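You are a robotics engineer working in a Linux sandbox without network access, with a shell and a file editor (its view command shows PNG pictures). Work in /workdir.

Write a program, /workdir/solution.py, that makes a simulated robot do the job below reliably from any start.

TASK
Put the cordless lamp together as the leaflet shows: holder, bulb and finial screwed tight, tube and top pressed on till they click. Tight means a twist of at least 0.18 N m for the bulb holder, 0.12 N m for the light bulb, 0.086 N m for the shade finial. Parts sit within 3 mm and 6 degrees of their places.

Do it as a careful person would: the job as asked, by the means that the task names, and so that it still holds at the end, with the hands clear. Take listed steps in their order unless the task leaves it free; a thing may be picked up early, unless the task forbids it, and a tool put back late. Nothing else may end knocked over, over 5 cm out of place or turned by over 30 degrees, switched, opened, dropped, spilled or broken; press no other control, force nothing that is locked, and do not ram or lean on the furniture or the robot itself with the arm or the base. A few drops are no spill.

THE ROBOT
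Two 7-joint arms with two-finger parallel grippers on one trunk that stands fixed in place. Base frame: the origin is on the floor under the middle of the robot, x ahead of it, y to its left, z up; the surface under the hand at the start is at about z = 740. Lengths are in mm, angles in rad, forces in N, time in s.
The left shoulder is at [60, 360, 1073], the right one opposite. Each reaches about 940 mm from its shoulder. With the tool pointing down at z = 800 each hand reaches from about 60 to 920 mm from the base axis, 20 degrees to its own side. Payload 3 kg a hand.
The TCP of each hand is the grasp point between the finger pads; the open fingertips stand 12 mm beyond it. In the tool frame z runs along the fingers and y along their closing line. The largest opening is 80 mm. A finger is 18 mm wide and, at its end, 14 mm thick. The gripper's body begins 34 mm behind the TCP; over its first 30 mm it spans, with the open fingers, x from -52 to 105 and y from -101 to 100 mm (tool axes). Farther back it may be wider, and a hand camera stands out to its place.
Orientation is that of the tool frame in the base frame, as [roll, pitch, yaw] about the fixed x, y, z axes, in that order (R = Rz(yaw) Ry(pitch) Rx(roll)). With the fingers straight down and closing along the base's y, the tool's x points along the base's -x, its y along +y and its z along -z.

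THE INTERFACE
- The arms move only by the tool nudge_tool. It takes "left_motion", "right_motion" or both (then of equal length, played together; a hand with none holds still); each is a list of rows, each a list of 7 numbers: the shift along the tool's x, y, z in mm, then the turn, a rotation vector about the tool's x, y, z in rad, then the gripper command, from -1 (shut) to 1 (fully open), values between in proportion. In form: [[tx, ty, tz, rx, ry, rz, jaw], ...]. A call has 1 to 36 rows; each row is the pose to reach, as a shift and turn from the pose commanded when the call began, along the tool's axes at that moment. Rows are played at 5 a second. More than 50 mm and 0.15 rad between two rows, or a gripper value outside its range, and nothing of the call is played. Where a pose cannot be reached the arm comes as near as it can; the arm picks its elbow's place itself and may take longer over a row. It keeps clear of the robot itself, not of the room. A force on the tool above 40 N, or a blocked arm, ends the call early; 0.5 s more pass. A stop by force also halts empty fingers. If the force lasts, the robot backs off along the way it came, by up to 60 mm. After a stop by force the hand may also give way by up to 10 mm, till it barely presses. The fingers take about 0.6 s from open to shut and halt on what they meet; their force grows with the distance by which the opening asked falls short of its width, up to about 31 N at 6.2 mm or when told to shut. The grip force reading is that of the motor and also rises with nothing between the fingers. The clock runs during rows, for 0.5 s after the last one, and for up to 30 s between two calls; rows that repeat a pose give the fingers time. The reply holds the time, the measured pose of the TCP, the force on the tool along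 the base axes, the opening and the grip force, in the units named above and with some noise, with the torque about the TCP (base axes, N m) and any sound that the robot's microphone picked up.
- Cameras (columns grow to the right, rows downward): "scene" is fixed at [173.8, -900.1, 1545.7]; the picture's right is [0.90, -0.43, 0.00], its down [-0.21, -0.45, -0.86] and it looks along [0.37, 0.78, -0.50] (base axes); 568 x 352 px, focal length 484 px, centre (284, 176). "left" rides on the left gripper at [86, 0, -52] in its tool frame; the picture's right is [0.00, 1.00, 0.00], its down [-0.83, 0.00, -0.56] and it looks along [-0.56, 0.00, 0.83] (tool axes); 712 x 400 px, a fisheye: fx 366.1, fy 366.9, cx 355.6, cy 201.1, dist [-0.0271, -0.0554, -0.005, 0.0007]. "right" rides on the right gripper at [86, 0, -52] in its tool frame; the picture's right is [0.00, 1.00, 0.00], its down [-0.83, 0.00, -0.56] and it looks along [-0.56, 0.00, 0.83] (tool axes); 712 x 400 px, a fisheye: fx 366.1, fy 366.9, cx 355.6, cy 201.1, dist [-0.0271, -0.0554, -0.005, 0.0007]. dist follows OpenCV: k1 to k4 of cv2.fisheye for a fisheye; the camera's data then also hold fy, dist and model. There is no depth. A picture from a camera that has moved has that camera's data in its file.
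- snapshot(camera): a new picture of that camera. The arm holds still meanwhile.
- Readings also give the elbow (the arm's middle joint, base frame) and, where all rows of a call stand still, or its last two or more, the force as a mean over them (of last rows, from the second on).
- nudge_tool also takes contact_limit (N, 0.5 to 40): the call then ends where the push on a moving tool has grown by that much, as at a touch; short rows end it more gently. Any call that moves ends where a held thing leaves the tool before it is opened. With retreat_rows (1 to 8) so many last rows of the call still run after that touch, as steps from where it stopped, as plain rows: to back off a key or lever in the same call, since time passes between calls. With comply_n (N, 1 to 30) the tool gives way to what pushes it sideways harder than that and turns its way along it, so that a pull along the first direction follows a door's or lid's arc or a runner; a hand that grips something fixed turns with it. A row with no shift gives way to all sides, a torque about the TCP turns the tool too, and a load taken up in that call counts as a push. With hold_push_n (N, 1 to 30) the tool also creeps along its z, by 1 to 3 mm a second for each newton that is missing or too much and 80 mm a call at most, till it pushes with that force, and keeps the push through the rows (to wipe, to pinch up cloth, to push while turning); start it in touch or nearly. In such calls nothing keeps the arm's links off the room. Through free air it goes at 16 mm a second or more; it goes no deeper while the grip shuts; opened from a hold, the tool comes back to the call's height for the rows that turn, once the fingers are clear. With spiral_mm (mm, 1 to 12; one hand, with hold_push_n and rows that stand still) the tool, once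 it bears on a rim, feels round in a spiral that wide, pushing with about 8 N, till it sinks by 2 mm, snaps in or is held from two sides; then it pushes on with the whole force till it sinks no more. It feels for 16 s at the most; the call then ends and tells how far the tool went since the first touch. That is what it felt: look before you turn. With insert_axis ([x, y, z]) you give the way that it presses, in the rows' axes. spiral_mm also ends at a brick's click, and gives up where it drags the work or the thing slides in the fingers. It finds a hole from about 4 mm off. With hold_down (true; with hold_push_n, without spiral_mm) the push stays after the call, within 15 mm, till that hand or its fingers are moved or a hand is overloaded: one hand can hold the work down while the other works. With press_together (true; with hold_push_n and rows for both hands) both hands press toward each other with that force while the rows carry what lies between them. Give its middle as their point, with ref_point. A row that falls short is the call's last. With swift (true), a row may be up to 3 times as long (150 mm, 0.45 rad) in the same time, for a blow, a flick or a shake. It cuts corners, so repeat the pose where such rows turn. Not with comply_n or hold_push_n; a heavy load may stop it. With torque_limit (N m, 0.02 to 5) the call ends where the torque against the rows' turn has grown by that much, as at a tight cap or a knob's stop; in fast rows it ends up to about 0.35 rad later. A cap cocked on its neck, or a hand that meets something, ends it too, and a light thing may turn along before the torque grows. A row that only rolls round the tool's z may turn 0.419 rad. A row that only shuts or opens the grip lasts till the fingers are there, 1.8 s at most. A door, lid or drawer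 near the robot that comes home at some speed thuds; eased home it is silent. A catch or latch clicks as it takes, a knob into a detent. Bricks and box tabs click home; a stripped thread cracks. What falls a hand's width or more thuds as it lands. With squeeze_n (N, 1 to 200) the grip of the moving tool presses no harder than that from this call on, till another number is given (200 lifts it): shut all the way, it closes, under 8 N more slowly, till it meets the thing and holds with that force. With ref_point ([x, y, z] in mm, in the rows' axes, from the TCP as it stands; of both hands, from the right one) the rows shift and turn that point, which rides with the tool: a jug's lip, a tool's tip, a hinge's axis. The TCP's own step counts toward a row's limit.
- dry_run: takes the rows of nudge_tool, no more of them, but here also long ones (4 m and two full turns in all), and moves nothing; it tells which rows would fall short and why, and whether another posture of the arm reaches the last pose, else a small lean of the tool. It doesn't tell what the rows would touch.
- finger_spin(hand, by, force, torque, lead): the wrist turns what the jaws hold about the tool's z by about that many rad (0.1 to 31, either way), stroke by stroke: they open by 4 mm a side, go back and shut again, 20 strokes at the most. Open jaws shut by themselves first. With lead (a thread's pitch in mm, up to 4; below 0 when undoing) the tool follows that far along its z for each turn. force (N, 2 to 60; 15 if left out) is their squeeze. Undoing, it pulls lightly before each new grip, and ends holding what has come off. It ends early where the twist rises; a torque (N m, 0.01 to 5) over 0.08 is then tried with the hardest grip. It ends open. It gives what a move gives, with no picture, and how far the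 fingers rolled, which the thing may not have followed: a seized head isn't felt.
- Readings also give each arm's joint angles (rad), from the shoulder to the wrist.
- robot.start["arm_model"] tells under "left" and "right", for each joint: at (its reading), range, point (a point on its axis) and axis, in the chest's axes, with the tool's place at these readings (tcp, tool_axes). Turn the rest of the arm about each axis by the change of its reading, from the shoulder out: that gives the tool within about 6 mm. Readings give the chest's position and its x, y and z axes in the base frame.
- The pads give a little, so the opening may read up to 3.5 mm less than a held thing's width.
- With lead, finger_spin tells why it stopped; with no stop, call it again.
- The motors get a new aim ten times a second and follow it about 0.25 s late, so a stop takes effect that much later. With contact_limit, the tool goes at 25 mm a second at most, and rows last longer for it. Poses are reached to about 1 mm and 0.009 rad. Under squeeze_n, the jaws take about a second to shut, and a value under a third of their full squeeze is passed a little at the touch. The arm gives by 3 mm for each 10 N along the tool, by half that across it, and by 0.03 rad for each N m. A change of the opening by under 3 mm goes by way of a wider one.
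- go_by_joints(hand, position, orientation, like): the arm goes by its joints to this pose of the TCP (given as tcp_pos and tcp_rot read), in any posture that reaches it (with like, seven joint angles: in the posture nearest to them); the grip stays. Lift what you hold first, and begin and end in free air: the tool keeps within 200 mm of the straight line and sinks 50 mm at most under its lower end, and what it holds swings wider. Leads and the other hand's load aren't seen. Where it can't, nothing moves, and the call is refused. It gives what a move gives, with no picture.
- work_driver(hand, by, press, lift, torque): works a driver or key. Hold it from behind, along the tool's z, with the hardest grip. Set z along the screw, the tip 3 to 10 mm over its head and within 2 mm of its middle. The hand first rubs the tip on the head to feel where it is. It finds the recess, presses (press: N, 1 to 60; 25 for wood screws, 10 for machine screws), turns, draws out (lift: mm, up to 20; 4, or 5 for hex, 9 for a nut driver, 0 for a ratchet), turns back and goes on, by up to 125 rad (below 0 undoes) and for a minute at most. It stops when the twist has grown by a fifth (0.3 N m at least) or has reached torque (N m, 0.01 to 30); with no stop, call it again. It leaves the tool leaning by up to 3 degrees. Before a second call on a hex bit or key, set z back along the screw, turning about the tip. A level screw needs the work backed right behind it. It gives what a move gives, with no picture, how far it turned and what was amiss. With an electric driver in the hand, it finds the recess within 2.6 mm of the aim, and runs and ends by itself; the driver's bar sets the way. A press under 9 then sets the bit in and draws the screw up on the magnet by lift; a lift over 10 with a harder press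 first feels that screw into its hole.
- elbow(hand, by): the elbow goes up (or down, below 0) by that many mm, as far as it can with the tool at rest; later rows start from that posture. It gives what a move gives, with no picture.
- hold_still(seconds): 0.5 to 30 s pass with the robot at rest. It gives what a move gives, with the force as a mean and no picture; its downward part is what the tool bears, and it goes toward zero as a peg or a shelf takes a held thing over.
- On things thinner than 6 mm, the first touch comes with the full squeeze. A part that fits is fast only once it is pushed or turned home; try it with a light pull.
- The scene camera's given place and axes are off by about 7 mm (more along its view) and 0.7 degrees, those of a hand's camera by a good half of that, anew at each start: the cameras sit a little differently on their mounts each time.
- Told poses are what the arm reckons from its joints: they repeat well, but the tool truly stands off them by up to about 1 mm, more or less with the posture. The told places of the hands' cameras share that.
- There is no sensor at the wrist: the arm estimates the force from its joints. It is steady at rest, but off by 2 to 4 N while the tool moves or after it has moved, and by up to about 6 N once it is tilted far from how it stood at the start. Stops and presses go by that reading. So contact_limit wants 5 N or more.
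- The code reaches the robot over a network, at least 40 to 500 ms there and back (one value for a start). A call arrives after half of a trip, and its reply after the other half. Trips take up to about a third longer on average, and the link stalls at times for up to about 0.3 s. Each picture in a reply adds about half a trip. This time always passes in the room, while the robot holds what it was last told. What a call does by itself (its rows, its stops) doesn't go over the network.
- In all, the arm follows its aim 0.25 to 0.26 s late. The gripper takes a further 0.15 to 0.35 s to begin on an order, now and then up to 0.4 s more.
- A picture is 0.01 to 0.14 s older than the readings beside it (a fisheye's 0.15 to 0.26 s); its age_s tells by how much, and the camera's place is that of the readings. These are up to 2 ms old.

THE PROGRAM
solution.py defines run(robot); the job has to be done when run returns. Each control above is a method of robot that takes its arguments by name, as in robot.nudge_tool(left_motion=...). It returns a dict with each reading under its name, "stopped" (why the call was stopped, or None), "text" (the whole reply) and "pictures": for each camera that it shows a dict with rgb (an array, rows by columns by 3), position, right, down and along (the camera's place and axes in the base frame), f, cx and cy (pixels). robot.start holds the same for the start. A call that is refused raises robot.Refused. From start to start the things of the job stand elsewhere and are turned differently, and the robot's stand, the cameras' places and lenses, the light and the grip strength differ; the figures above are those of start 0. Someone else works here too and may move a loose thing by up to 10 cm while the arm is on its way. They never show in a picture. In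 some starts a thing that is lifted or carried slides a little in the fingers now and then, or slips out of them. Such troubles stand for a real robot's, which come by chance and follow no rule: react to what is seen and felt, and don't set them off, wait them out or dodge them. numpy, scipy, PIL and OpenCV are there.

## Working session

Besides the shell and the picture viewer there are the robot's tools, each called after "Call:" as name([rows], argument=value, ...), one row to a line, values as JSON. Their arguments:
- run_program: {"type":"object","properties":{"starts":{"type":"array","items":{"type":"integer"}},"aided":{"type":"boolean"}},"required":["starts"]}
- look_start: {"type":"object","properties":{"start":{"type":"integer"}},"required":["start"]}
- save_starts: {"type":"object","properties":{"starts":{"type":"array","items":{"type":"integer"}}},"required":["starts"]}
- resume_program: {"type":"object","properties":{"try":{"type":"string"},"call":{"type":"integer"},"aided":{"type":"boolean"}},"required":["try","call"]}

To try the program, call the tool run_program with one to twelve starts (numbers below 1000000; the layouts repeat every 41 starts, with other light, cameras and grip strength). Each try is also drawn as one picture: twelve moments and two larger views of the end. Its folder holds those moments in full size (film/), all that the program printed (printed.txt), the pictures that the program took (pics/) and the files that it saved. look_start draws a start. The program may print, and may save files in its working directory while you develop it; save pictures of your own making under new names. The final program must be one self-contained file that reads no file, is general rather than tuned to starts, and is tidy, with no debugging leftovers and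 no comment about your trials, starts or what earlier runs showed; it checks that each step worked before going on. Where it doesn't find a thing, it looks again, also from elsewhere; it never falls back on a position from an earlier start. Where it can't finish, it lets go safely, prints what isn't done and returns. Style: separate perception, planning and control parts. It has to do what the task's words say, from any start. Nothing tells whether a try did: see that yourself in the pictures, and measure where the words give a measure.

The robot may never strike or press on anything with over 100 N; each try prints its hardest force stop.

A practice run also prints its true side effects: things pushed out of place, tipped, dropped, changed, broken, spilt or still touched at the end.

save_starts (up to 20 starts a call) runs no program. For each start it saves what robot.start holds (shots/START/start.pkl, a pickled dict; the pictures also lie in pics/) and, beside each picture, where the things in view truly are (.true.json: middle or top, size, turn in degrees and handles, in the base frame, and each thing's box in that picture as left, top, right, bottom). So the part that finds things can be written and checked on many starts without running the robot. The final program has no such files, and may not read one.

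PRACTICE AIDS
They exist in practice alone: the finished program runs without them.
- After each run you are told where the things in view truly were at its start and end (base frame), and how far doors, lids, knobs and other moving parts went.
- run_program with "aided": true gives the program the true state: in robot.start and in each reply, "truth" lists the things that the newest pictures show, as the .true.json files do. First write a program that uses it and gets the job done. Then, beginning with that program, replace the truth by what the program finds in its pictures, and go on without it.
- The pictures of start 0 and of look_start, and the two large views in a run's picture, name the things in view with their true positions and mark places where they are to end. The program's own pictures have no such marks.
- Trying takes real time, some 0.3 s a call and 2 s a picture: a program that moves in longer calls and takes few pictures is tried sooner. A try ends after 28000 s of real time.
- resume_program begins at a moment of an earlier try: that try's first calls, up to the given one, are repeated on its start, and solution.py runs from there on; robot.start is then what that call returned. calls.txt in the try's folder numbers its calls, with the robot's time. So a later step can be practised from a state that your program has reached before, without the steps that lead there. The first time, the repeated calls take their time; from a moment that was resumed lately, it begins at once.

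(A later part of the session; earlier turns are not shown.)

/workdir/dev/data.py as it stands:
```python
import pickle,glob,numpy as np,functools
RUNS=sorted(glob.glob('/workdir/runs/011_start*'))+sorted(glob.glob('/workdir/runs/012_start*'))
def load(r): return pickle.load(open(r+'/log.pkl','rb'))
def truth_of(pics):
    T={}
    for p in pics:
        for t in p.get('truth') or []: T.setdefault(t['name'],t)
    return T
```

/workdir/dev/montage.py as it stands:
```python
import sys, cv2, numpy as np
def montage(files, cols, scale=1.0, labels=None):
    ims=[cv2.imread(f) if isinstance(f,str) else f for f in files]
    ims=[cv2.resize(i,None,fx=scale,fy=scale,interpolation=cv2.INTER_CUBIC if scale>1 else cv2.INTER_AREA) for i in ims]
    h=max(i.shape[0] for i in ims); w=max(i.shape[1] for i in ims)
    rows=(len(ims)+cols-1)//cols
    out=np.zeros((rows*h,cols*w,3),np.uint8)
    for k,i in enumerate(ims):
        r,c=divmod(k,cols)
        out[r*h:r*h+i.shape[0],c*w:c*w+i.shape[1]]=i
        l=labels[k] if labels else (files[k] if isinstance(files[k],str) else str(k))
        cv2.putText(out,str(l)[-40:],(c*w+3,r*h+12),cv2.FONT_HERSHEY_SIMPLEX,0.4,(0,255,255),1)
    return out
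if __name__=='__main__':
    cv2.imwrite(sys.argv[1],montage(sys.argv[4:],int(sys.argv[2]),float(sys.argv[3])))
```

```bash
cd /workdir; cat src/e_control.py | sed -n 330,640p
```

```text
        else:
            raise Stuck("the lamp is not seen")
        if np.linalg.norm(place - scene.lamp) > 2.5:
            self.forget_lamp()
        if scene.count == 0:
            self.learn_from(FOOT, standing(place), pictures)
            self.recalibrate()
        scene.lamp, self.lamp_views[arm] = place, (scene.count, pictures)
        return pictures

    def forget_lamp(self):
        self.landmarks.pop(FOOT, None)
        self.lamp_views.clear()

    def lamp_for(self, arm):
        """The lamp's place by this arm's pictures, with all that has been learnt of its camera since."""
        place = find_lamp(*self.lamp_views[arm], self.scene.lamp)
        return self.scene.lamp if place is None else place

    # ---- taking a part and setting it down ----

    def feasible(self, plans):
        """The first of the plans that its arm can follow."""
        for plan in plans[:30]:
            arm, hold = plan.limb, plan.hold
            if plan.spot is None:
                goal = hold.stance(self.scene.lamp, hold.part.lands, plan.yaw)
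            else:
                goal = hold.on_table(plan.spot, plan.yaw, plan.tilt)
            self.make_way_for(arm)
            if arm.can_follow(self.planner.way(self.scene, arm, arm.stance, plan.grasp)
                              + self.planner.way(self.scene, arm, plan.grasp, goal, hold)):
                return plan
        return None

    def sighted(self, arm, part, pose, span):
        """The pose of a part in a new picture; searches for the part if it is no longer there."""
        picture = arm.look()
        find = fitted([picture], part, shifted(pose), [span, span], Trace.support)
        if find.score < 0.23:
            self.withdraw(arm)
            self.search(part, pose.at(part.middle)[:2])
            raise Setback(f"the {part.name} was not where it had been")
        if pose.lean == 0:
            self.learn_from(part, find.pose, [picture])
            self.recalibrate()
            find = fitted([picture], part, shifted(find.pose), [3, 3])
        return find.pose

    def take(self, plan):
        """Grips a part; gives the depth in the hand at which it is then seen."""
        arm, part, scene = plan.limb, plan.hold.part, self.scene
        pose = scene.pose_of(part)
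        hover = pose.at(part.middle)[2] + part.extent(part.middle, pose.lean) + 30
        self.travel(arm, arm.drawn_in(plan.grasp.at_height(hover + 70)))
        if part is not FOOT:
            pose = self.sighted(arm, part, pose, 12)
            arm.go(arm.drawn_in(grasp_of(part, pose, plan.grasp.yaw, plan.grasp.tilt)[0].at_height(hover)))
            pose = scene.loose[part] = self.sighted(arm, part, pose, 5)
        stance, hold = grasp_of(part, pose, plan.grasp.yaw, plan.grasp.tilt)
        self.landmarks.pop(part, None)
        arm.jaw = hold.opening / 40 - 1.0
        arm.settle(stance.at_height(hover - 10))
        if arm.feel_to(stance, 6.0, limit=8.0):
            arm.fingers(0)
            if -5 < arm.width - part.width < (hold.opening - part.width - 3 if pose.lies else 5):
                hold.base = (pose.base - arm.point) @ arm.axes * [1, 0, 1]
                arm.hold = hold
                depth = depth_in_hand(arm.look(), part, hold.base, hold.axis)
                self.recalibrate()
                return depth
            arm.fingers(hold.opening)
        self.withdraw(arm)
        if part is not FOOT:
            self.search(part, pose.at(part.middle)[:2])
        raise Setback(f"the {part.name} could not be gripped")

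    def set_down(self, arm, spot, yaw, tilt):
        """Lowers the held part onto the table and lets go."""
        hold, down = arm.hold, arm.hold.on_table(spot, yaw, tilt)
        self.travel(arm, down.raised(20 + SLIDE))
        if arm.feel_to(down.raised(10), 5.0, limit=8.0):
            arm.feel_to(down.raised(-2.5), 1.0, limit=5.0)
        if arm.point[2] > down.point[2] + SLIDE:
            raise Setback(f"the {hold.part.name} did not get down to the table")
        arm.fingers(hold.opening)
        if hold.part is FOOT:
            self.scene.lamp = spot
            self.forget_lamp()
        else:
            self.scene.place(hold.part, standing(spot))
        self.withdraw(arm)
        if abs(tilt - hold.slant) > 0.1 or abs(tilt) > 0.8:
            self.search(hold.part, spot)
            self.scene.note_which_end(hold.part, down.axes @ hold.axis)

    def put_aside(self, arm):
        """Sets the held part down again, to take it anew."""
        hold, tried = arm.hold, []
        for _ in range(4):
            spot = self.planner.free_spot(self.scene, hold.part, arm, tried)
            tried.append(spot)
            for _, yaw, tilt in self.planner.setting_down(self.scene, arm, hold, spot)[:4]:
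                if arm.can_follow(self.planner.way(self.scene, arm, arm.stance, hold.on_table(spot, yaw, tilt), hold)):
                    try:
                        return self.set_down(arm, spot, yaw, tilt)
                    except Setback:
                        if not arm.hold:
                            raise
                        break
        raise Stuck(f"the {hold.part.name} cannot be set down")

    def carry_out(self, plan):
        """Takes a part, and sets it down or mounts it."""
        arm, part = plan.limb, plan.hold.part
        if plan.spot is None and self.lamp_views.get(arm, [None])[0] != self.scene.count:
            self.inspect_lamp(arm)
        self.scene.misses.append(plan.grasp)
        depth = self.take(plan)
        self.scene.misses.pop()
        with self.following_if_it_falls(arm, part):
            try:
                if plan.spot is None:
                    self.mount(arm, plan.yaw, depth)
                else:
                    self.set_down(arm, plan.spot, plan.yaw, plan.tilt)
            except Setback:
                if arm.hold:
                    self.put_aside(arm)
                raise

    @contextlib.contextmanager
    def following_if_it_falls(self, arm, part):
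        """Searches for the part if it slips out meanwhile."""
        try:
            yield
        except Slipped:
            place, scene = arm.point[:2], self.scene
            self.withdraw(arm)
            over_lamp = part is ORDER[scene.count] and np.linalg.norm(place - scene.lamp) < 120
            if over_lamp and self.height_of(arm, part) is not None:
                del scene.loose[part]
            elif part is not FOOT:
                self.search(part, place)
            raise

    def bring_foot_in_reach(self):
        """Shifts the foot a little if no arm could reach the top of the lamp; tells whether that is settled."""
        place = self.planner.foot_place(self.scene)
        if place is None:
            return True
        blocking = [part for part, pose in self.scene.loose.items()
                    if np.linalg.norm(pose.base[:2] - place) < FOOT.radius + part.radius + 12]
        if blocking:
            plan = self.feasible(self.planner.shifting_plans(self.scene, blocking[0]))
        else:
            self.inspect_lamp(self.nearest_arm(self.scene.lamp))
            plan = self.feasible(self.planner.shifting_plans(self.scene, FOOT, place))
        if plan:
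            self.carry_out(plan)
        return not (plan and blocking)

    # ---- mounting ----

    def install(self, part):
        """One step toward having a part on the lamp; tells whether it sits there and is fast."""
        scene = self.scene
        if part in scene.loose:
            other = self.planner.in_the_way(scene, part)
            plan = other and self.feasible(self.planner.shifting_plans(scene, other))
            plan = plan or self.feasible(self.planner.plans(scene, part))
            if not plan:
                self.search(part, scene.loose[part].at(part.middle)[:2])
                raise Setback(f"no arm can take the {part.name}")
            self.carry_out(plan)
            if plan.spot is not None:
                return False
            arm = plan.limb
        else:
            arm = min(self.arms, key=lambda arm: self.planner.mounting(scene, arm, upright_hold(part))[0])
        height = self.height_of(arm, part)
        if height is None:
            self.search(part)
            if part not in scene.loose:
                raise Stuck(f"the {part.name} is nowhere to be seen")
            return False
        if height < part.seat + 3 and (part in self.fast or part.fixing == "loose"):
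            return True
        self.seat_again(arm, part, height)
        raise Setback(f"the {part.name} does not sit fast in its place")

    def height_of(self, arm, part):
        """Looks at the lamp; gives the height of a part on it, or None if it is not there."""
        self.scene.count = ORDER.index(part) + 1
        pictures = self.inspect_lamp(arm)
        height = height_on_lamp(part, self.scene.lamp, pictures)
        if height is None:
            self.scene.count -= 1
            self.fast.discard(part)
        return height

    def mount(self, arm, yaw, depth):
        """Brings the held part over the lamp and puts it on."""
        hold, part, xy = arm.hold, arm.hold.part, self.lamp_for(arm)
        self.travel(arm, arm.drawn_in(hold.stance(xy, lamp_with(self.scene.count).height + SLIDE, yaw)))
        picture = arm.look()
        if part.radius < FOOT.radius and not lamp_is_at(self.scene.count, picture, xy):
            self.forget_lamp()
            raise Setback("the lamp is not where it was")
        if part.fixing != "loose":
            slid = max(0.0, depth_in_hand(picture, part, hold.base, hold.axis) - depth)
            hold.base[2] += slid
            if slid > 2:
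                raise Setback(f"the {part.name} has slid in the fingers")
        arm.clicks = 0
        self.insert(arm, xy, yaw)
        del self.scene.loose[part]
        self.scene.count += 1
        self.fasten(arm, part)

    def insert(self, arm, xy, yaw):
        """Lowers the held part until it is in its hole or over its pin."""
        hold, part = arm.hold, arm.hold.part
        entered = part.brink - min(8.0, 0.6 * (part.brink - part.lands))
        home = hold.stance(xy, part.lands - (0 if part.lands > part.seat and part.fixing == "loose" else 3), yaw)
        poised = hold.stance(xy, part.brink + 7, yaw)
        if arm.feel_to(poised, 5.0, limit=8.0):
            arm.settle(poised)
            arm.feel_to(home, 1.5)
        if entered < arm.underside < part.brink + 10:
            arm.push(8, spiral_mm=4, insert_axis=list(map(float, -UP @ arm.axes)))
            if part.lands + 3 < arm.underside < entered:
                arm.feel_to(replace(home, point=np.r_[arm.point[:2], home.point[2]]), 1.5)
        if arm.underside > entered and (part.fixing == "loose" or not arm.is_caught()):
            self.forget_lamp()
            raise Setback(f"the {part.name} did not go on")

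    def fasten(self, arm, part):
        """Screws or presses home the part between the fingers, and lets go."""
        arm.hold = None
        if (part.fixing == "screw" and self.screw(arm, part)) or (part.fixing == "click" and self.press(arm)):
            self.fast.add(part)
        arm.fingers(min(80.0, part.width + 24))
        self.withdraw(arm)

    def screw(self, arm, part):
        """Turns a part until it is tight; tells whether it became so."""
        left = 2 * np.pi * ((part.lands - part.seat) / part.pitch + 3)
        while left > 1:
            rolled, tight = arm.spin(min(left, 4 * np.pi), 1.25 * part.tight, part.pitch)
            if tight:
                arm.spin(1.0, 1.6 * part.tight, part.pitch)
                return True
            left -= max(rolled, 2.0)
        return False

    def press(self, arm):
        """Presses harder and harder until a click is heard; tells whether the part is fast."""
        for newtons in (14, 22, 30):
            if not arm.clicks:
                arm.push(newtons)
        return arm.clicks > 0 or arm.is_caught()

    def seat_again(self, arm, part, height):
        """Grips a part that is on the lamp but not home, and fastens it anew."""
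        hold = upright_hold(part)
        stance = hold.stance(self.scene.lamp, max(height, part.lands if part.fixing == "loose" else 0.0),
                             self.planner.mounting(self.scene, arm, hold)[1])
        above = arm.drawn_in(stance.at_height(self.scene.skyline() + 20))
        self.travel(arm, above)
        arm.jaw, arm.clicks = hold.opening / 40 - 1.0, 0
        arm.settle(above)
        if not arm.feel_to(stance, 4.0):
            return self.withdraw(arm)
        arm.fingers(0)
        if part in self.fast and part.fixing == "screw":
            arm.spin(-2 * np.pi, 2 * part.tight, -part.pitch)
        elif part.fixing == "loose":
            arm.feel_to(stance.raised(part.lands - max(height, part.lands)), 1.5)
        self.fast.discard(part)
        return self.fasten(arm, part)

    def let_go(self):
        """Sets down whatever is still held, and takes both hands away."""
        for arm in self.arms:
            with contextlib.suppress(Setback, Stuck):
                if arm.hold:
                    self.put_aside(arm)
                arm.fingers(80)
                self.park(arm)


def run(robot):
    job = Job(robot)
    try:
        job.assemble()
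        print("The lamp is together.")
    except (Stuck, robot.Refused) as trouble:
        print(f"Not done: {', '.join(part.name for part in ORDER if part not in job.done)} ({trouble}).")
    finally:
        job.let_go()
```

```bash
cd /workdir; cat src/a_parts.py; cat dev/t54.py; cat dev/brief.py; cat dev/hooks.py
```

```text
"""Puts the cordless lamp together with two arms and their hand cameras.

Lengths are in mm, angles in rad, places in the robot's base frame. The file has four parts:
the catalogue of the lamp's parts, perception, planning and control.
"""
import contextlib
import functools
import itertools
from dataclasses import dataclass, field, replace

import cv2
import numpy as np
from scipy import ndimage, optimize, spatial
from scipy.spatial.transform import Rotation

TABLE = 740.0
UP = np.array([0.0, 0.0, 1.0])
SIDES = ("left", "right")


def unit(v):
    return v / (np.linalg.norm(v, axis=-1, keepdims=True) + 1e-12)


def turned(vector):
    return Rotation.from_rotvec(vector).as_matrix()


def frame_about(axis):
    """Three orthonormal rows, the last of which is the axis."""
    first = unit(np.cross([0.0, 1.0, 0.0] if abs(axis[1]) < 0.9 else [1.0, 0.0, 0.0], axis))
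    return np.array([first, np.cross(axis, first), axis])


def wrapped(angle):
    return (angle + np.pi) % (2 * np.pi) - np.pi


def ramp(value, zero_at, one_at):
    return np.clip((value - zero_at) / (one_at - zero_at), 0.0, 1.0)


# ======================================================================================
# The lamp's parts
# ======================================================================================

@dataclass(eq=False)
class Part:
    """A body of revolution. Its own heights count from its underside, along its axis."""
    name: str
    colour: str
    solids: list            # convex pieces from the bottom up, each a list of (radius, height)
    rims: list = ()         # circles inside the outline: (radius, height, +1 on top or -1 underneath)
    mark: tuple = None      # the patch by which it is spotted: colour, height, radius
    leans: tuple = (90,)    # the angles in degrees at which it can lie after a fall
    grip: float = 0.0       # the height at which it is gripped
    width: float = 0.0      # what the gripper reads when it holds it there
    fixing: str = "loose"   # loose, screw or click
    brink: float = 0.0      # heights of its underside over the table: where it bears if it misses its hole,
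    lands: float = 0.0      # how far it is lowered,
    seat: float = 0.0       # and where it sits in the finished lamp
    pitch: float = 0.0      # of its thread
    tight: float = 0.0      # the twist in N m that counts as tight

    def __post_init__(self):
        self.solids = [np.array(solid, float) for solid in self.solids]
        self.profile = np.vstack(self.solids)
        self.radius, self.height = self.profile.max(axis=0)
        levels = np.arange(0.25, self.height, 0.5)
        radii = np.max([np.interp(levels, solid[:, 1], solid[:, 0], 0, 0) for solid in self.solids], axis=0)
        self.middle = float(np.average(levels, weights=radii ** 2))
        tops = {levels[radii > radius - 5].max() + 0.5: radius for radius in np.arange(self.radius, 0, -5)[::-1]}
        self.terraces = [(radius, top) for top, radius in tops.items()]       # cylinders that together hold it
        self.flat = self.height < self.radius
        self.mark = self.mark or (self.colour, self.middle, self.radius)

    def extent(self, height, angle):
        """How far it reaches from a point of its axis, in a direction at that angle to the axis."""
        radii, heights = self.profile.T
        return float(np.max(radii * abs(np.sin(angle)) + (heights - height) * np.cos(angle)))

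    def rest_height(self, lean):
        """The height of its middle over the table when its axis leans by that much."""
        return self.extent(self.middle, np.pi - lean)


FOOT = Part("lamp foot", "brass", [[(61, 0), (61, 9), (55, 13), (40, 18), (20, 22)], [(4.8, 22), (4.4, 152)]],
            leans=(), grip=126, width=9)
SEAT = Part("seat disc", "brass", [[(26.9, 0), (26.9, 8.4), (24, 10.5), (12, 13)]], [(6.1, 13, 1), (6.1, 0, -1)],
            leans=(90, 180), grip=14, width=52, brink=152.5, lands=108, seat=22)
VASE = Part("pear vase", "teal", [[(19, 0), (25, 7), (27.2, 17), (24.6, 30), (19, 45), (13.6, 57)]],
            [(5.4, 57, 1), (5.4, 0, -1)], leans=(46, 108, 180), grip=25, width=55.5, brink=152.5, lands=98, seat=35)
RING = Part("spacer ring", "brass", [[(16.4, 0), (16.4, 10), (15.5, 11)]], [(6.1, 11, 1), (6.1, 0, -1)],
            grip=14, width=32.4, brink=152.5, lands=108, seat=93)
BEAD = Part("round bead", "blue", [[(11, 0), (16, 5), (19, 11), (19.8, 17), (19, 23), (16, 29), (11, 34)]],
            [(5.3, 33, 1), (5.3, 1, -1)], leans=(48, 67, 90), grip=17, width=40, brink=152.5, lands=106, seat=104)
DISH = Part("gallery dish", "brass", [[(28.6, 0), (28.9, 13.3)]], [(5.8, 3.6, 1), (5.8, 0, -1)],
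            leans=(90, 180), grip=14, width=58, brink=152.5, lands=138, seat=138)
HOLDER = Part("bulb holder", "black", [[(13.5, 0), (13.5, 31)]], [(7, 31, 1), (5, 0, -1)], leans=(90, 180),
              grip=26, width=27, fixing="screw", brink=152.5, lands=146, seat=142, pitch=1.3, tight=0.18)
BULB = Part("light bulb", "white",
            [[(6.2, 0), (6.2, 12)], [(9.7, 12), (14.7, 22), (17.3, 33), (17.3, 43), (14.4, 52), (9, 58), (1, 61)]],
            mark=("bright", 54, 13), leans=(76, 92),
            grip=42, width=33, fixing="screw", brink=174, lands=168, seat=161.3, pitch=2.8, tight=0.12)
TUBE = Part("opal tube", "white", [[(25, 0), (25, 89.5)]], [(21.2, 89.5, 1), (21.2, 0, -1)], mark=("dark", 89.5, 18),
            grip=75, width=49.2, fixing="click", brink=151.5, lands=143, seat=142)
TOP = Part("studded top", "brass",
           [[(20.7, 0), (20.7, 6.5)], [(25.6, 6.5), (25.6, 13.3), (23.5, 16.5)], [(2.7, 16.5), (2.7, 43.5)]],
           leans=(128, 180), grip=15, width=50.6, fixing="click", brink=232, lands=226, seat=225)
SHADE = Part("lamp shade", "beige", [[(85, 0), (65.8, 99.5)], [(11.1, 90), (11.1, 107.7)]],
             [(62.8, 99.5, 1), (3.8, 107.7, 1)], mark=("brass", 106, 13), leans=(),
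             grip=110, width=21, brink=179, lands=152, seat=152)
FINIAL = Part("shade finial", "brass", [[(11.4, 0), (11.5, 13), (8.8, 20), (4.5, 25), (1, 27.6)]], [(3, 0, -1)],
              grip=18, width=23, fixing="screw", brink=269.3, lands=266.3, seat=260, pitch=1.0, tight=0.086)
ORDER = (SEAT, VASE, RING, BEAD, DISH, HOLDER, BULB, TUBE, TOP, SHADE, FINIAL)


@functools.cache
def lamp_with(count):
    """The shape of the lamp once so many parts are on its foot."""
    base, rod = FOOT.solids
    solids = [base] + [solid + [0, part.seat] for part in ORDER[:count] for solid in part.solids]
    if HOLDER not in ORDER[:count]:
        solids.append(np.maximum(rod, [0, solids[-1][-1, 1]]))
    return Part("lamp", "brass", solids, mark=FOOT.mark)


@dataclass
class Pose:
    """Where a part is: the middle of its underside, and its axis."""
    base: np.ndarray
    axis: np.ndarray = field(default_factory=UP.copy)

    def at(self, height):
        return self.base + height * self.axis

    @property
    def lean(self):
        return float(np.arccos(np.clip(self.axis[2], -1.0, 1.0)))

    @property
    def lies(self):
        """Whether it is on its side: neither upright nor upside down."""
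        return 0 < self.lean < 3

    @property
    def heading(self):
        return float(np.arctan2(self.axis[1], self.axis[0]))


def standing(xy, height=0.0):
    return Pose(np.array([xy[0], xy[1], TABLE + height]))


def resting(part, xy, heading, lean):
    """The pose of a part that rests on the table with its middle over xy."""
    axis = np.array([np.sin(lean) * np.cos(heading), np.sin(lean) * np.sin(heading), np.cos(lean)])
    return Pose(np.array([xy[0], xy[1], TABLE + part.rest_height(lean)]) - part.middle * axis, axis)
from sim import *
def gaps(limb,st,op,posts):
    B=limb.balls(st,op); aside=np.hypot(B[:,:1]-posts[:,0],B[:,1:2]-posts[:,1])-posts[:,2]; above=B[:,2:3]-posts[:,3]
    g=(np.hypot(np.maximum(aside,0),np.maximum(above,0))+np.minimum(np.maximum(aside,above),0))-B[:,3:4]
    i,j=np.unravel_index(g.argmin(),g.shape); return g.min(),i,posts[j],np.min(B[2:,2]-B[2:,3])-TABLE
def best(sc,part,back=0,lim=714,ys=3,ts=2,alone=True):
    pose=sc.loose[part]; s2=replace(sc,loose={part:pose}) if alone else sc; posts=s2.posts(pose.base,without=(part,)); out=[]
    for l in limbs:
        if np.linalg.norm(pose.base[:2]-l.shoulder[:2])>900: continue
        for y in l.yaws(pose.base,step=np.radians(15))[:,None]+np.radians(np.arange(0,15,ys)):
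          for yaw in y:
            for t in np.radians(np.arange(-50,61,ts)):
                st,h=grasp_of(part,pose,yaw,t); st.point=st.point-back*st.axes[:,2]
                if l.stretch(st)>lim or l.bend(st)<-0.35: continue
                g,i,po,low=gaps(l,st,h.opening,posts)
                if low>=2: out.append((g,l.side,np.degrees(yaw),np.degrees(t),i,po[3]-TABLE))
    return '%.0f %s y%.0f t%.0f ball%d top%.0f'%max(out) if out else 'none'
if __name__=='__main__':
  for k,part in ((127,RING),(205,BEAD),(205,FINIAL),(237,FINIAL),(203,FINIAL),(31,FINIAL),(36,BEAD),(2,TOP),(11,FINIAL)):
    sc=scene(k) if k<41 else random_scene(k)
    if k==127: sc.loose[RING]=standing(sc.lamp+[98.7,20.3])
    print(k,part.name,sc.loose[part].base[:2],sc.lamp,'|',best(sc,part),'|',best(sc,part,0,719),'|',best(sc,part,6,719),flush=True)
  print(hand_balls(50.)[[0,2,4,6,41,42,50,51,54,55,56,57,61]])
"""one line per step of the runs matching a prefix"""
import sys,glob,re
for d in sorted(glob.glob('/workdir/runs/%s*'%sys.argv[1]),key=lambda d:(d[:17],int(d.split('start')[1]))):
    print('==',d.split('/')[-1])
    try: lines=open(d+'/out.txt').read().split('\n')
    except OSError: continue
    cur=''; emax=jmax=sw=0
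    for l in lines:
        m=re.match(r' *([\d.]+) #(\d+) +(.*)',l)
        if not m:
            if l: print('   ',l[:200])
            continue
        t,n,x=m.groups()
        if x.startswith('> carry_out'):
            g=re.match(r'> carry_out plan\((\w+) (\w+) (\w)\w+ c([\d.]+) <.*y(-?\d+) t(-?\d+)> -> (None|\[.*\])',x)
            cur+=' %s(%s c%s%s%s)'%(g[2],g[3],g[4],' t'+g[6] if g[6] not in('0','-0') else '','' if g[7]=='None' else ' shift')
        elif x.startswith('! install') or x.startswith('! bring') or 'REFUSED' in x or 'Traceback' in x: print('  ',cur); cur=''; print('   !! #%s %s'%(n,x[:150]))
        elif 'spiral_mm' in x: cur+=' [spiral#%s]'%n
        elif x.startswith('> search'): cur+=' [search#%s]'%n
        elif x.startswith('> seat_again'): cur+=' [again#%s]'%n
        elif 'passed its limit' in x: cur+=' [FORCE#%s]'%n
        elif 'out of reach' in x: cur+=' [reach#%s]'%n
        elif 'leant' in x: cur+=' [LEANT#%s]'%n
        elif 'pop' in x: cur+=' [POP#%s]'%n
        g=re.search(r'^\. l .* j(\S+),(\S+),(\S+) e(-?\d+)',x)
        if g: emax=max(emax,int(g[4])); jmax=max(jmax,abs(float(g[3])))
        sw+='go_by_joints' in x
    print('  ',cur,'| end',t,'s','elbow y',emax,'j3',jmax,'swings',sw)


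# ---------------- development instrumentation (not part of the solution) ----------------
import pickle as _pickle, time as _time, traceback as _tb, builtins as _b
np.set_printoptions(precision=1,suppress=True,linewidth=200)
_F=open('out.txt','w'); _LOG=[]; _STATE={}; _TRUTH={}; _DEPTH=[0]; _N=[0]
def _p(*a): _b.print('%6.1f #%d'%(_STATE.get('clock',0),_N[0]),' '*_DEPTH[0]*2,*a,file=_F,flush=True)
def _s(x):
    if isinstance(x,Part): return x.name
    if isinstance(x,Limb): return x.side
    if isinstance(x,Stance): return '<%s y%.0f t%.0f>'%(x.point,np.degrees(x.yaw),np.degrees(x.tilt))
    if isinstance(x,Pose): return '<%s lean %.0f head %.0f>'%(x.base,np.degrees(x.lean),np.degrees(x.heading))
    if isinstance(x,Find): return '%s %s %.2f'%(x.part.name,_s(x.pose),x.score)
    if isinstance(x,Plan): return 'plan(%s %s c%.1f %s -> %s y%.0f t%.0f)'%(x.hold.part.name,x.limb.side,x.cost,_s(x.grasp),x.spot,np.degrees(x.yaw),np.degrees(x.tilt))
    if isinstance(x,(list,tuple)): return '[%d]'%len(x) if len(x)>3 or any(isinstance(i,(Picture,Plan)) for i in x) else '('+','.join(map(_s,x))+')'
    if isinstance(x,float): return '%.2f'%x
    if isinstance(x,(Picture,Job,Scene,dict)) or callable(x): return ''
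    return str(x)
def _t(part):
    t=_TRUTH.get(part.name); return t and 'TRUTH %s z%s tilt%s'%(t['centre'][:2],t['foot_top_z'],t['tilt'])
def _wrap(owner,name,enter=True):
    f=owner[name] if isinstance(owner,dict) else getattr(owner,name)
    def g(*a,**k):
        args=' '.join(filter(None,map(_s,a)))
        if enter: _p('>',name,args); _DEPTH[0]+=1
        try: r=f(*a,**k)
        except Exception as e:
            _p('!',name,type(e).__name__,e); raise
        finally: _DEPTH[0]-=enter
        parts=[x for x in a if isinstance(x,Part)] or ([FOOT] if 'lamp' in name else [])
        if r is not None or not enter: _p('=',name,'' if enter else args,'->',_s(r),(_t(parts[0]) or '') if parts else '')
        return r
    if isinstance(owner,dict): owner[name]=g
    else: setattr(owner,name,g)
for _n in ('install','carry_out','search','inspect_lamp','sighted','take','set_down','put_aside','mount','fasten','height_of','seat_again','insert','let_go','survey','bring_foot_in_reach'): _wrap(Job,_n)
for _n in ('find_anyhow','find_lamp','height_on_lamp','depth_in_hand'): _wrap(globals(),_n,False)
_JOB=[]; _init=Job.__init__
def _i(self,robot): _JOB.append(self); _init(self,robot)
Job.__init__=_i
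class _Spy:
    def __init__(s,robot):
        s._r=robot; s.start=robot.start; s.Refused=robot.Refused; s._note(robot.start)
        for c in SIDES:
            if c not in robot.start['pictures']: robot.start['pictures'][c]=robot.snapshot(camera=c)['pictures'][c]
        for c,p in robot.start['pictures'].items(): _LOG.append(dict(p,tag='start',side=c,state=dict(_STATE),truth=robot.start.get('truth'),call=0))
    def _note(s,r):
        _STATE.update({k:v for k,v in r.items() if k not in('pictures','truth','arm_model')})
        for t in r.get('truth') or []: _TRUTH[t['name']]=t
    def __getattr__(s,name):
        def call(**k):
            _N[0]+=1
            try: r=getattr(s._r,name)(**k)
            except s.Refused as e: _p('REFUSED',name,e); raise
            s._note(r)
            extra=[l[:150] for l in r['text'].split('\n') if not l.startswith(('clock','left_','right_','chest','stops so far','left joints','right joints','stopped in row','taken'))]
            if name=='snapshot':
                fr=[f.name for f in _tb.extract_stack() if f.name in('survey','sighted','take','mount','search','inspect_lamp')]
                _LOG.append(dict(r['pictures'][k['camera']],tag=' '.join(fr),side=k['camera'],state=dict(_STATE),truth=r.get('truth'),call=_N[0],mount=_JOB[0].arms[SIDES.index(k['camera'])].lens.mount.copy(),count=_JOB[0].scene.count))
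            elif name=='dry_run': _p('.dry',r['text'][:400].replace('\n',' | '))
            else:
                h=k.get('hand') or ('left' if 'left_motion' in k else 'right'); o={a:b for a,b in k.items() if 'motion' not in a and a not in('hand','insert_axis','position','orientation','like')}
                _p('.',h[0],name if name!='nudge_tool' else len(k[h+'_motion']),o or '',np.array(r[h+'_tcp_pos']),'F',r[h+'_force'],'w',r[h+'_gripper_width'],r[h+'_grasp_force'],'j%.2f,%.2f,%.2f'%tuple(r[h+'_joint angles'][:3]),'e%d'%r[h+'_elbow'][1],'STOP:'+r['stopped'][:70] if r['stopped'] else '',extra or '')
            return r
        return call
_run=run
def run(robot):
    try: _run(_Spy(robot))
    except Exception: _p(_tb.format_exc()); raise
    finally: _pickle.dump(_LOG,open('log.pkl','wb'))
```

```bash
cd /workdir; cat dev/sim.py; sed -n 1,60p dev/t21.py; ls runs | tail -12; python3 dev/brief.py 041 | cut -c1-400 | tail -60
```

```text
from t21 import *
import sys
LAY=pickle.load(open('layouts.pkl','rb'))
REL={p:np.array([S[k][1][p.name][:2]-S[k][0] for k in range(41)]) for p in ORDER}
def base_scene(s):
    sc=scene(s); sc.clutter=sc.clutter[sc.clutter[:,0]>410]; return sc
def free(sc,p,xy,g=23):
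    if xy[0]<385 or min(np.linalg.norm(xy-l.shoulder[:2]) for l in limbs)>880: return False
    po=np.vstack([sc.clutter,*(posts_of(*t) for t in sc.things((p,)))])
    return (np.linalg.norm(po[:,:2]-xy,axis=1)-po[:,2]-p.radius).min()>g
def random_scene(seed):
    rs=np.random.RandomState(seed); sc=base_scene(rs.randint(41)); sc.loose={}
    for p in (SHADE,)+tuple(q for q in ORDER if q is not SHADE):
        while True:
            xy=sc.lamp+REL[p][rs.randint(41)]+rs.randn(2)*18
            if free(sc,p,xy): sc.loose[p]=standing(xy); break
    return sc
def real_scene(k):
    T=LAY[k]; f=np.array(T['lamp foot']['centre'][:2])
    s=k if k<12 else min(range(12),key=lambda s:abs(S[s][0][0]-f[0])*3+abs(S[s][0][1]-f[1]))
    sc=base_scene(s); d=f-sc.lamp; sc.clutter=sc.clutter+[*d,0,0]; sc.lamp=f
    sc.loose={p:standing(T[p.name]['centre']) for p in ORDER}
    return sc
def play(sc,rs=None):
    t0=time.time(); out=[]; worst=0; n=0
    fp=PL.foot_place(sc)
    if fp is not None:
        blocking=[p.name for p,q in sc.loose.items() if np.linalg.norm(q.base[:2]-fp)<FOOT.radius+p.radius+12]
        pl=PL.shifting_plans(sc,FOOT,fp); out.append('FOOT %s %s %s %.0fs'%((fp-sc.lamp).round(),blocking,show(pl[0]) if pl else 'NOPLAN',time.time()-t0))
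        if not pl and not blocking: worst=98
        for b in blocking:
            pl=PL.shifting_plans(sc,PARTS[b])
            if pl: sc.loose[PARTS[b]]=standing(pl[0].spot)
            else: worst=97
        sc.lamp=fp
    moved=None if rs is None else ORDER[rs.randint(11)]
    for part in ORDER:
        if part is moved:
            for _ in range(200):
                a=rs.rand()*6.28; xy=sc.loose[part].base[:2]+rs.uniform(50,100)*np.array([np.cos(a),np.sin(a)])
                if free(sc,part,xy,15): sc.loose[part]=standing(xy); break
        for k in range(7):
            o=PL.in_the_way(sc,part)
            pl=(o and PL.shifting_plans(sc,o)) or PL.plans(sc,part)
            if not pl: out.append('NOPLAN %s %s'%(part.name,sc.loose[part].base[:2]-sc.lamp)); worst=99; break
            p=pl[0]; worst=max(worst,p.cost)
            if p.cost>6 or p.spot is not None: out.append(('[%s] '%part.name.split()[-1] if o else '')+show(p)+gap(sc,p))
            if p.spot is None: break
            n+=1; sc.loose[p.hold.part]=standing(p.spot)
        else: out.append('LOOP'); worst=99
        del sc.loose[part]; sc.count+=1
    return worst,n,time.time()-t0,out
if __name__=='__main__':
    a,b=sys.argv[1],sys.argv[-1]
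    for k in (map(int,a.split(',')) if ',' in a else range(int(a),int(b))):
        sc=scene(k) if k<41 else random_scene(k)
        lamp=sc.lamp.round()
        w,n,t,out=play(sc,None if k<41 else np.random.RandomState(k))
        print(k,lamp,'worst %.0f shifts %d %.0fs'%(w,n,t),' | '.join(out) if (k<41 or w>12 or ',' in a) else '',flush=True)
from core import *
import time
limbs=[Limb('left',np.array([60,360,1073.])),Limb('right',np.array([60,-360,1073.]))]
PL=Planner(limbs)
def show(p): return '%s %s c%.1f y%d t%d'%(p.hold.part.name.split()[-1],p.limb.side[0],p.cost,np.degrees(p.grasp.yaw),np.degrees(p.grasp.tilt))+('' if p.spot is None else ' ->%s y%d t%d'%(p.spot,np.degrees(p.yaw),np.degrees(p.tilt)))
def gap(sc,p):
    B=p.limb.balls(p.grasp,p.hold.opening); res=[]
    for name,posts in [('clutter',sc.clutter)]+[(a.name,np.array(posts_of(a,b))) for a,b in sc.things((p.hold.part,))]:
        aside=np.hypot(B[:,:1]-posts[:,0],B[:,1:2]-posts[:,1])-posts[:,2]; above=B[:,2:3]-posts[:,3]
        g=(np.hypot(np.maximum(aside,0),np.maximum(above,0))+np.minimum(np.maximum(aside,above),0)).min(1)-B[:,3]
        res.append((g.min(),name,g.argmin()))
    g=min(res); return ' gap%d(%s,%d)'%(g[0],g[1].split()[-1],g[2]) if g[0]<10 else ''
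S=pickle.load(open('scenes031.pkl','rb'))
def scene(s):
    lamp,loose,cl=S[s]; return Scene(lamp.copy(),0,{PARTS[n]:standing(b) for n,b in loose.items()},cl)
if __name__=='__main__':
    sc=scene(7).later(5)
    for p in PL.plans(sc,HOLDER)[:8]: print(show(p))
    for g in PL.grasps(sc,HOLDER): print(round(g[0],1),g[1].side,np.degrees([g[2].yaw,g[2].tilt]),PL.mounting(sc,g[1],g[3]))
039_start36
040_start36
041_start113
041_start118
041_start166
041_start175
041_start183
041_start31
041_start36
041_start72
041_start77
041_start80
   !! #144 ! install Setback the spacer ring was not where it had been
    ring(l c0.5) bead(l c11.5 t34 shift) bead(r c0.0) dish(l c0.7) holder(r c0.0) bulb(r c3.3) tube(l c4.4 t-7 shift) tube(r c0.2) top(r c0.1) [spiral#377] shade(r c0.0) finial(r c0.1) | end 1074.1 s elbow y 376 j3 0.45 swings 20
== 041_start80
    disc(l c0.2) holder(l c7.7 t7 shift) [search#72]
   !! #78 ! install Setback the bulb holder was not where it had been
    vase(l c0.0) ring(l c0.0) shade(r c3.0 shift) bead(l c0.7) dish(l c0.0) holder(l c9.5 t-7 shift) holder(l c0.1) bulb(r c5.5 t-15 shift) bulb(l c0.0) tube(r c3.1 shift) tube(l c0.0) top(r c4.4 t7 shift) top(l c0.1) [spiral#386] shade(l c0.0) finial(l c1.1) | end 1080.5 s elbow y 435 j3 0.68 swings 23
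== 041_start113
    finial(r c15.1 t26 shift) [search#83]
   !! #94 ! install Setback the shade finial could not be gripped
    finial(r c18.3 t26 shift) [search#103]
   !! #114 ! install Setback the shade finial could not be gripped
    disc(l c0.2) [search#137]
   !! #143 ! install Slipped the seat disc has slipped out
    disc(l c0.2) finial(r c26.2 t-19 shift) vase(l c0.2) ring(l c0.0) bead(r c0.0) [search#265]
   !! #274 ! install Slipped the round bead has slipped out
    bead(l c0.0) dish(l c0.0) holder(l c0.0) bulb(l c0.0) [spiral#363] tube(r c0.0) top(l c0.1) shade(r c0.5 t-7) finial(r c0.4) [search#489]
   !! #495 ! install Setback the shade finial was not where it had been
    finial(r c0.7) | end 1198.2 s elbow y 379 j3 0.57 swings 38
== 041_start118
    disc(r c0.4) vase(l c1.8 t-7) ring(l c0.5) bead(l c11.4 t34 shift) bead(r c0.0) dish(l c0.7) holder(r c0.0) bulb(r c3.5) [spiral#253] tube(l c4.5 t-7 shift) [search#274]
   !! #282 ! install Setback the opal tube was not where it had been
    tube(l c13.3 t-22 shift) tube(r c0.2) top(r c0.1) shade(r c0.0) finial(r c0.1) | end 1041.5 s elbow y 377 j3 0.45 swings 19
== 041_start166
    disc(l c0.0) vase(l c0.0) ring(l c0.2) bead(l c0.0) [search#123]
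   !! #129 ! install Slipped the round bead has slipped out
    bead(l c0.0) dish(l c0.0) holder(l c0.1) bulb(l c4.4) tube(l c1.0) [spiral#263] top(r c13.9 t-26 shift) top(l c0.0) shade(r c1.4 t-15) finial(r c10.2 t30 shift) finial(l c0.0) | end 1047.8 s elbow y 435 j3 0.64 swings 19
== 041_start175
    finial(l c13.3 t30 shift) disc(l c1.3) vase(l c0.7 t-7) [search#92]
   !! #98 ! install Setback the pear vase was not where it had been
    [search#98]
   !! #104 ! install Setback no arm can take the pear vase
    [search#104]
   !! #110 ! install Setback no arm can take the pear vase
    [search#110]
   !! #116 ! install Setback no arm can take the pear vase
    [search#116]
   !! #122 ! install Setback no arm can take the pear vase
    [search#122]
   !! #128 ! install Setback no arm can take the pear vase
    [search#128]
   !! #134 ! install Setback no arm can take the pear vase
    [search#134]
   !! #140 ! install Setback no arm can take the pear vase
    [search#140]
   !! #146 ! install Setback no arm can take the pear vase
    [search#146]
   !! #152 ! install Setback no arm can take the pear vase
    [search#152]
   !! #158 ! install Setback no arm can take the pear vase
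    [search#158]
   !! #164 ! install Setback no arm can take the pear vase
    [search#164]
   !! #170 ! install Setback no arm can take the pear vase
    [search#170]
   !! #176 ! install Setback no arm can take the pear vase
    | end 396.9 s elbow y 417 j3 0.46 swings 9
== 041_start183
    finial(l c8.9 t-26 shift) disc(r c0.2) [spiral#80] vase(l c0.5 t-7) ring(r c0.3) bead(l c0.5 t-7) dish(l c1.0) holder(l c0.7) bulb(r c0.4) [spiral#260] [again#276]
   !! #287 ! install Setback the light bulb does not sit fast in its place
    tube(r c0.0) top(r c0.3) shade(r c0.5 t-7) finial(r c0.3) | end 1057.1 s elbow y 377 j3 1.17 swings 19
```

```bash
cd /workdir; ls runs/041_start175 runs/041_start175/film; cat dev/raw.py; sed -n 1,40p dev/core.py
```

```text
runs/041_start175:
calls.txt
film
film.png
log.pkl
out.txt
pics
printed.txt
solution.py

runs/041_start175/film:
00_0s.png
01_19s.png
02_47s.png
03_77s.png
04_98s.png
05_117s.png
06_154s.png
07_182s.png
08_229s.png
09_274s.png
10_341s.png
11_397s.png
"""helpers for runs without hooks"""
from core import *
import json
def raw_pics(run):
    out=[]
    for f in sorted(glob.glob('/workdir/runs/%s/pics/*.png'%run)):
        n,side=f.split('/')[-1][:-4].split('_')
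        if side=='scene': continue
        d=json.load(open(f[:-4]+'.json')); d['rgb']=cv2.imread(f)[...,::-1].copy(); out.append((int(n),side,d))
    return out
def stock(run,start):
    st=pickle.load(open('/workdir/shots/%d/start.pkl'%start,'rb'))
    lenses={s:Lens(st['pictures'][s],np.array(st[s+'_tcp_pos']),Rotation.from_euler('xyz',st[s+'_tcp_rot']).as_matrix()) for s in SIDES}
    R=[r for r in raw_pics(run) if r[0]>0]
    pics=[Picture(d,lenses[s],79.9) for n,s,d in R[:10]]
    calibrate_on_table(pics,list(lenses.values()))
    found={f.part:f.pose for f in find_standing((FOOT,*ORDER),pics)}
    for p,pose in found.items(): note_sightings(p,pose,pics,p,6)
    calibrate(list(lenses.values()))
    sc=Scene(); sc.clutter=clutter_posts(pics,found.items()); sc.lamp=found.pop(FOOT).base[:2]; sc.loose=found
    return sc,lenses,{n:Picture(d,lenses[s],79.9) for n,s,d in R},pics
def top_view(pics,x0,x1,y0,y1,k=3,z=0):
    X,Y=np.meshgrid(np.arange(x1,x0,-1/k),np.arange(y1,y0,-1/k),indexing='ij')
    P=np.dstack([X,Y,np.full(X.shape,TABLE+z)]); acc=[]
    for p in pics:
        px=p.pixels(P); im=sample(p.data['rgb'],px).astype('f'); im[sample(p.usable,px)==0]=np.nan; acc.append(im)
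    return np.nan_to_num(np.nanmedian(acc,axis=0)).astype('u1')[...,::-1].copy(), (lambda xy:(int((y1-xy[1])*k),int((x1-xy[0])*k)))
import sys,glob
sys.path.insert(0,'/workdir/dev')
from data import *
from montage import montage
for _f in sorted(glob.glob('/workdir/src/[a-z]_*.py')): exec(compile(open(_f).read(),_f,'exec'))
np.set_printoptions(precision=2,suppress=True,linewidth=170)
PARTS={p.name:p for p in (FOOT,)+ORDER}
def pic_of(p,lenses):
    s=p['state'];h=p['side']
    q=Picture(p,lenses[h],s[h+'_gripper_width'])
    q.tag=p['tag'];q.side=h;q.truth={t['name']:t for t in p.get('truth') or []}
    return q
def overlay(tr,size=360,gamma=0.75,traces=None):
    pic=tr.picture; lo,hi=tr.pixels.min(0),tr.pixels.max(0); c=(lo+hi)/2; half=max(hi-lo)/2*1.15+6; k=size/(2*half)
    M=np.array([[k,0,size/2-k*c[0]],[0,k,size/2-k*c[1]]])
    im=cv2.warpAffine((255*(pic.data['rgb'][...,::-1]/255.)**gamma).astype('u1'),M,(size,size),flags=cv2.INTER_CUBIC)
    for t in traces or [tr]:
        for p,o in zip(t.pixels,t.outer):
            cv2.circle(im,tuple(np.rint((M[:,:2]@p+M[:,2])*8).astype(int)),8,(255,0,255) if o else (255,255,0),-1,cv2.LINE_AA,3)
    return im
def on_table(xy): return lambda v: standing(np.array(xy[:2])+v)
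def new_lenses(L):
    return {p['side']:Lens(p,np.array(p['state'][p['side']+'_tcp_pos']),Rotation.from_euler('xyz',p['state'][p['side']+'_tcp_rot']).as_matrix()) for p in L if p['tag']=='start' and p['side']!='scene'}
def lenses_for(r,L):
    M=pickle.load(open('/workdir/dev/mounts.pkl','rb'))[r]; out=new_lenses(L)
    for s in SIDES: out[s].mount,out[s].tint=M[s]
    return out
```

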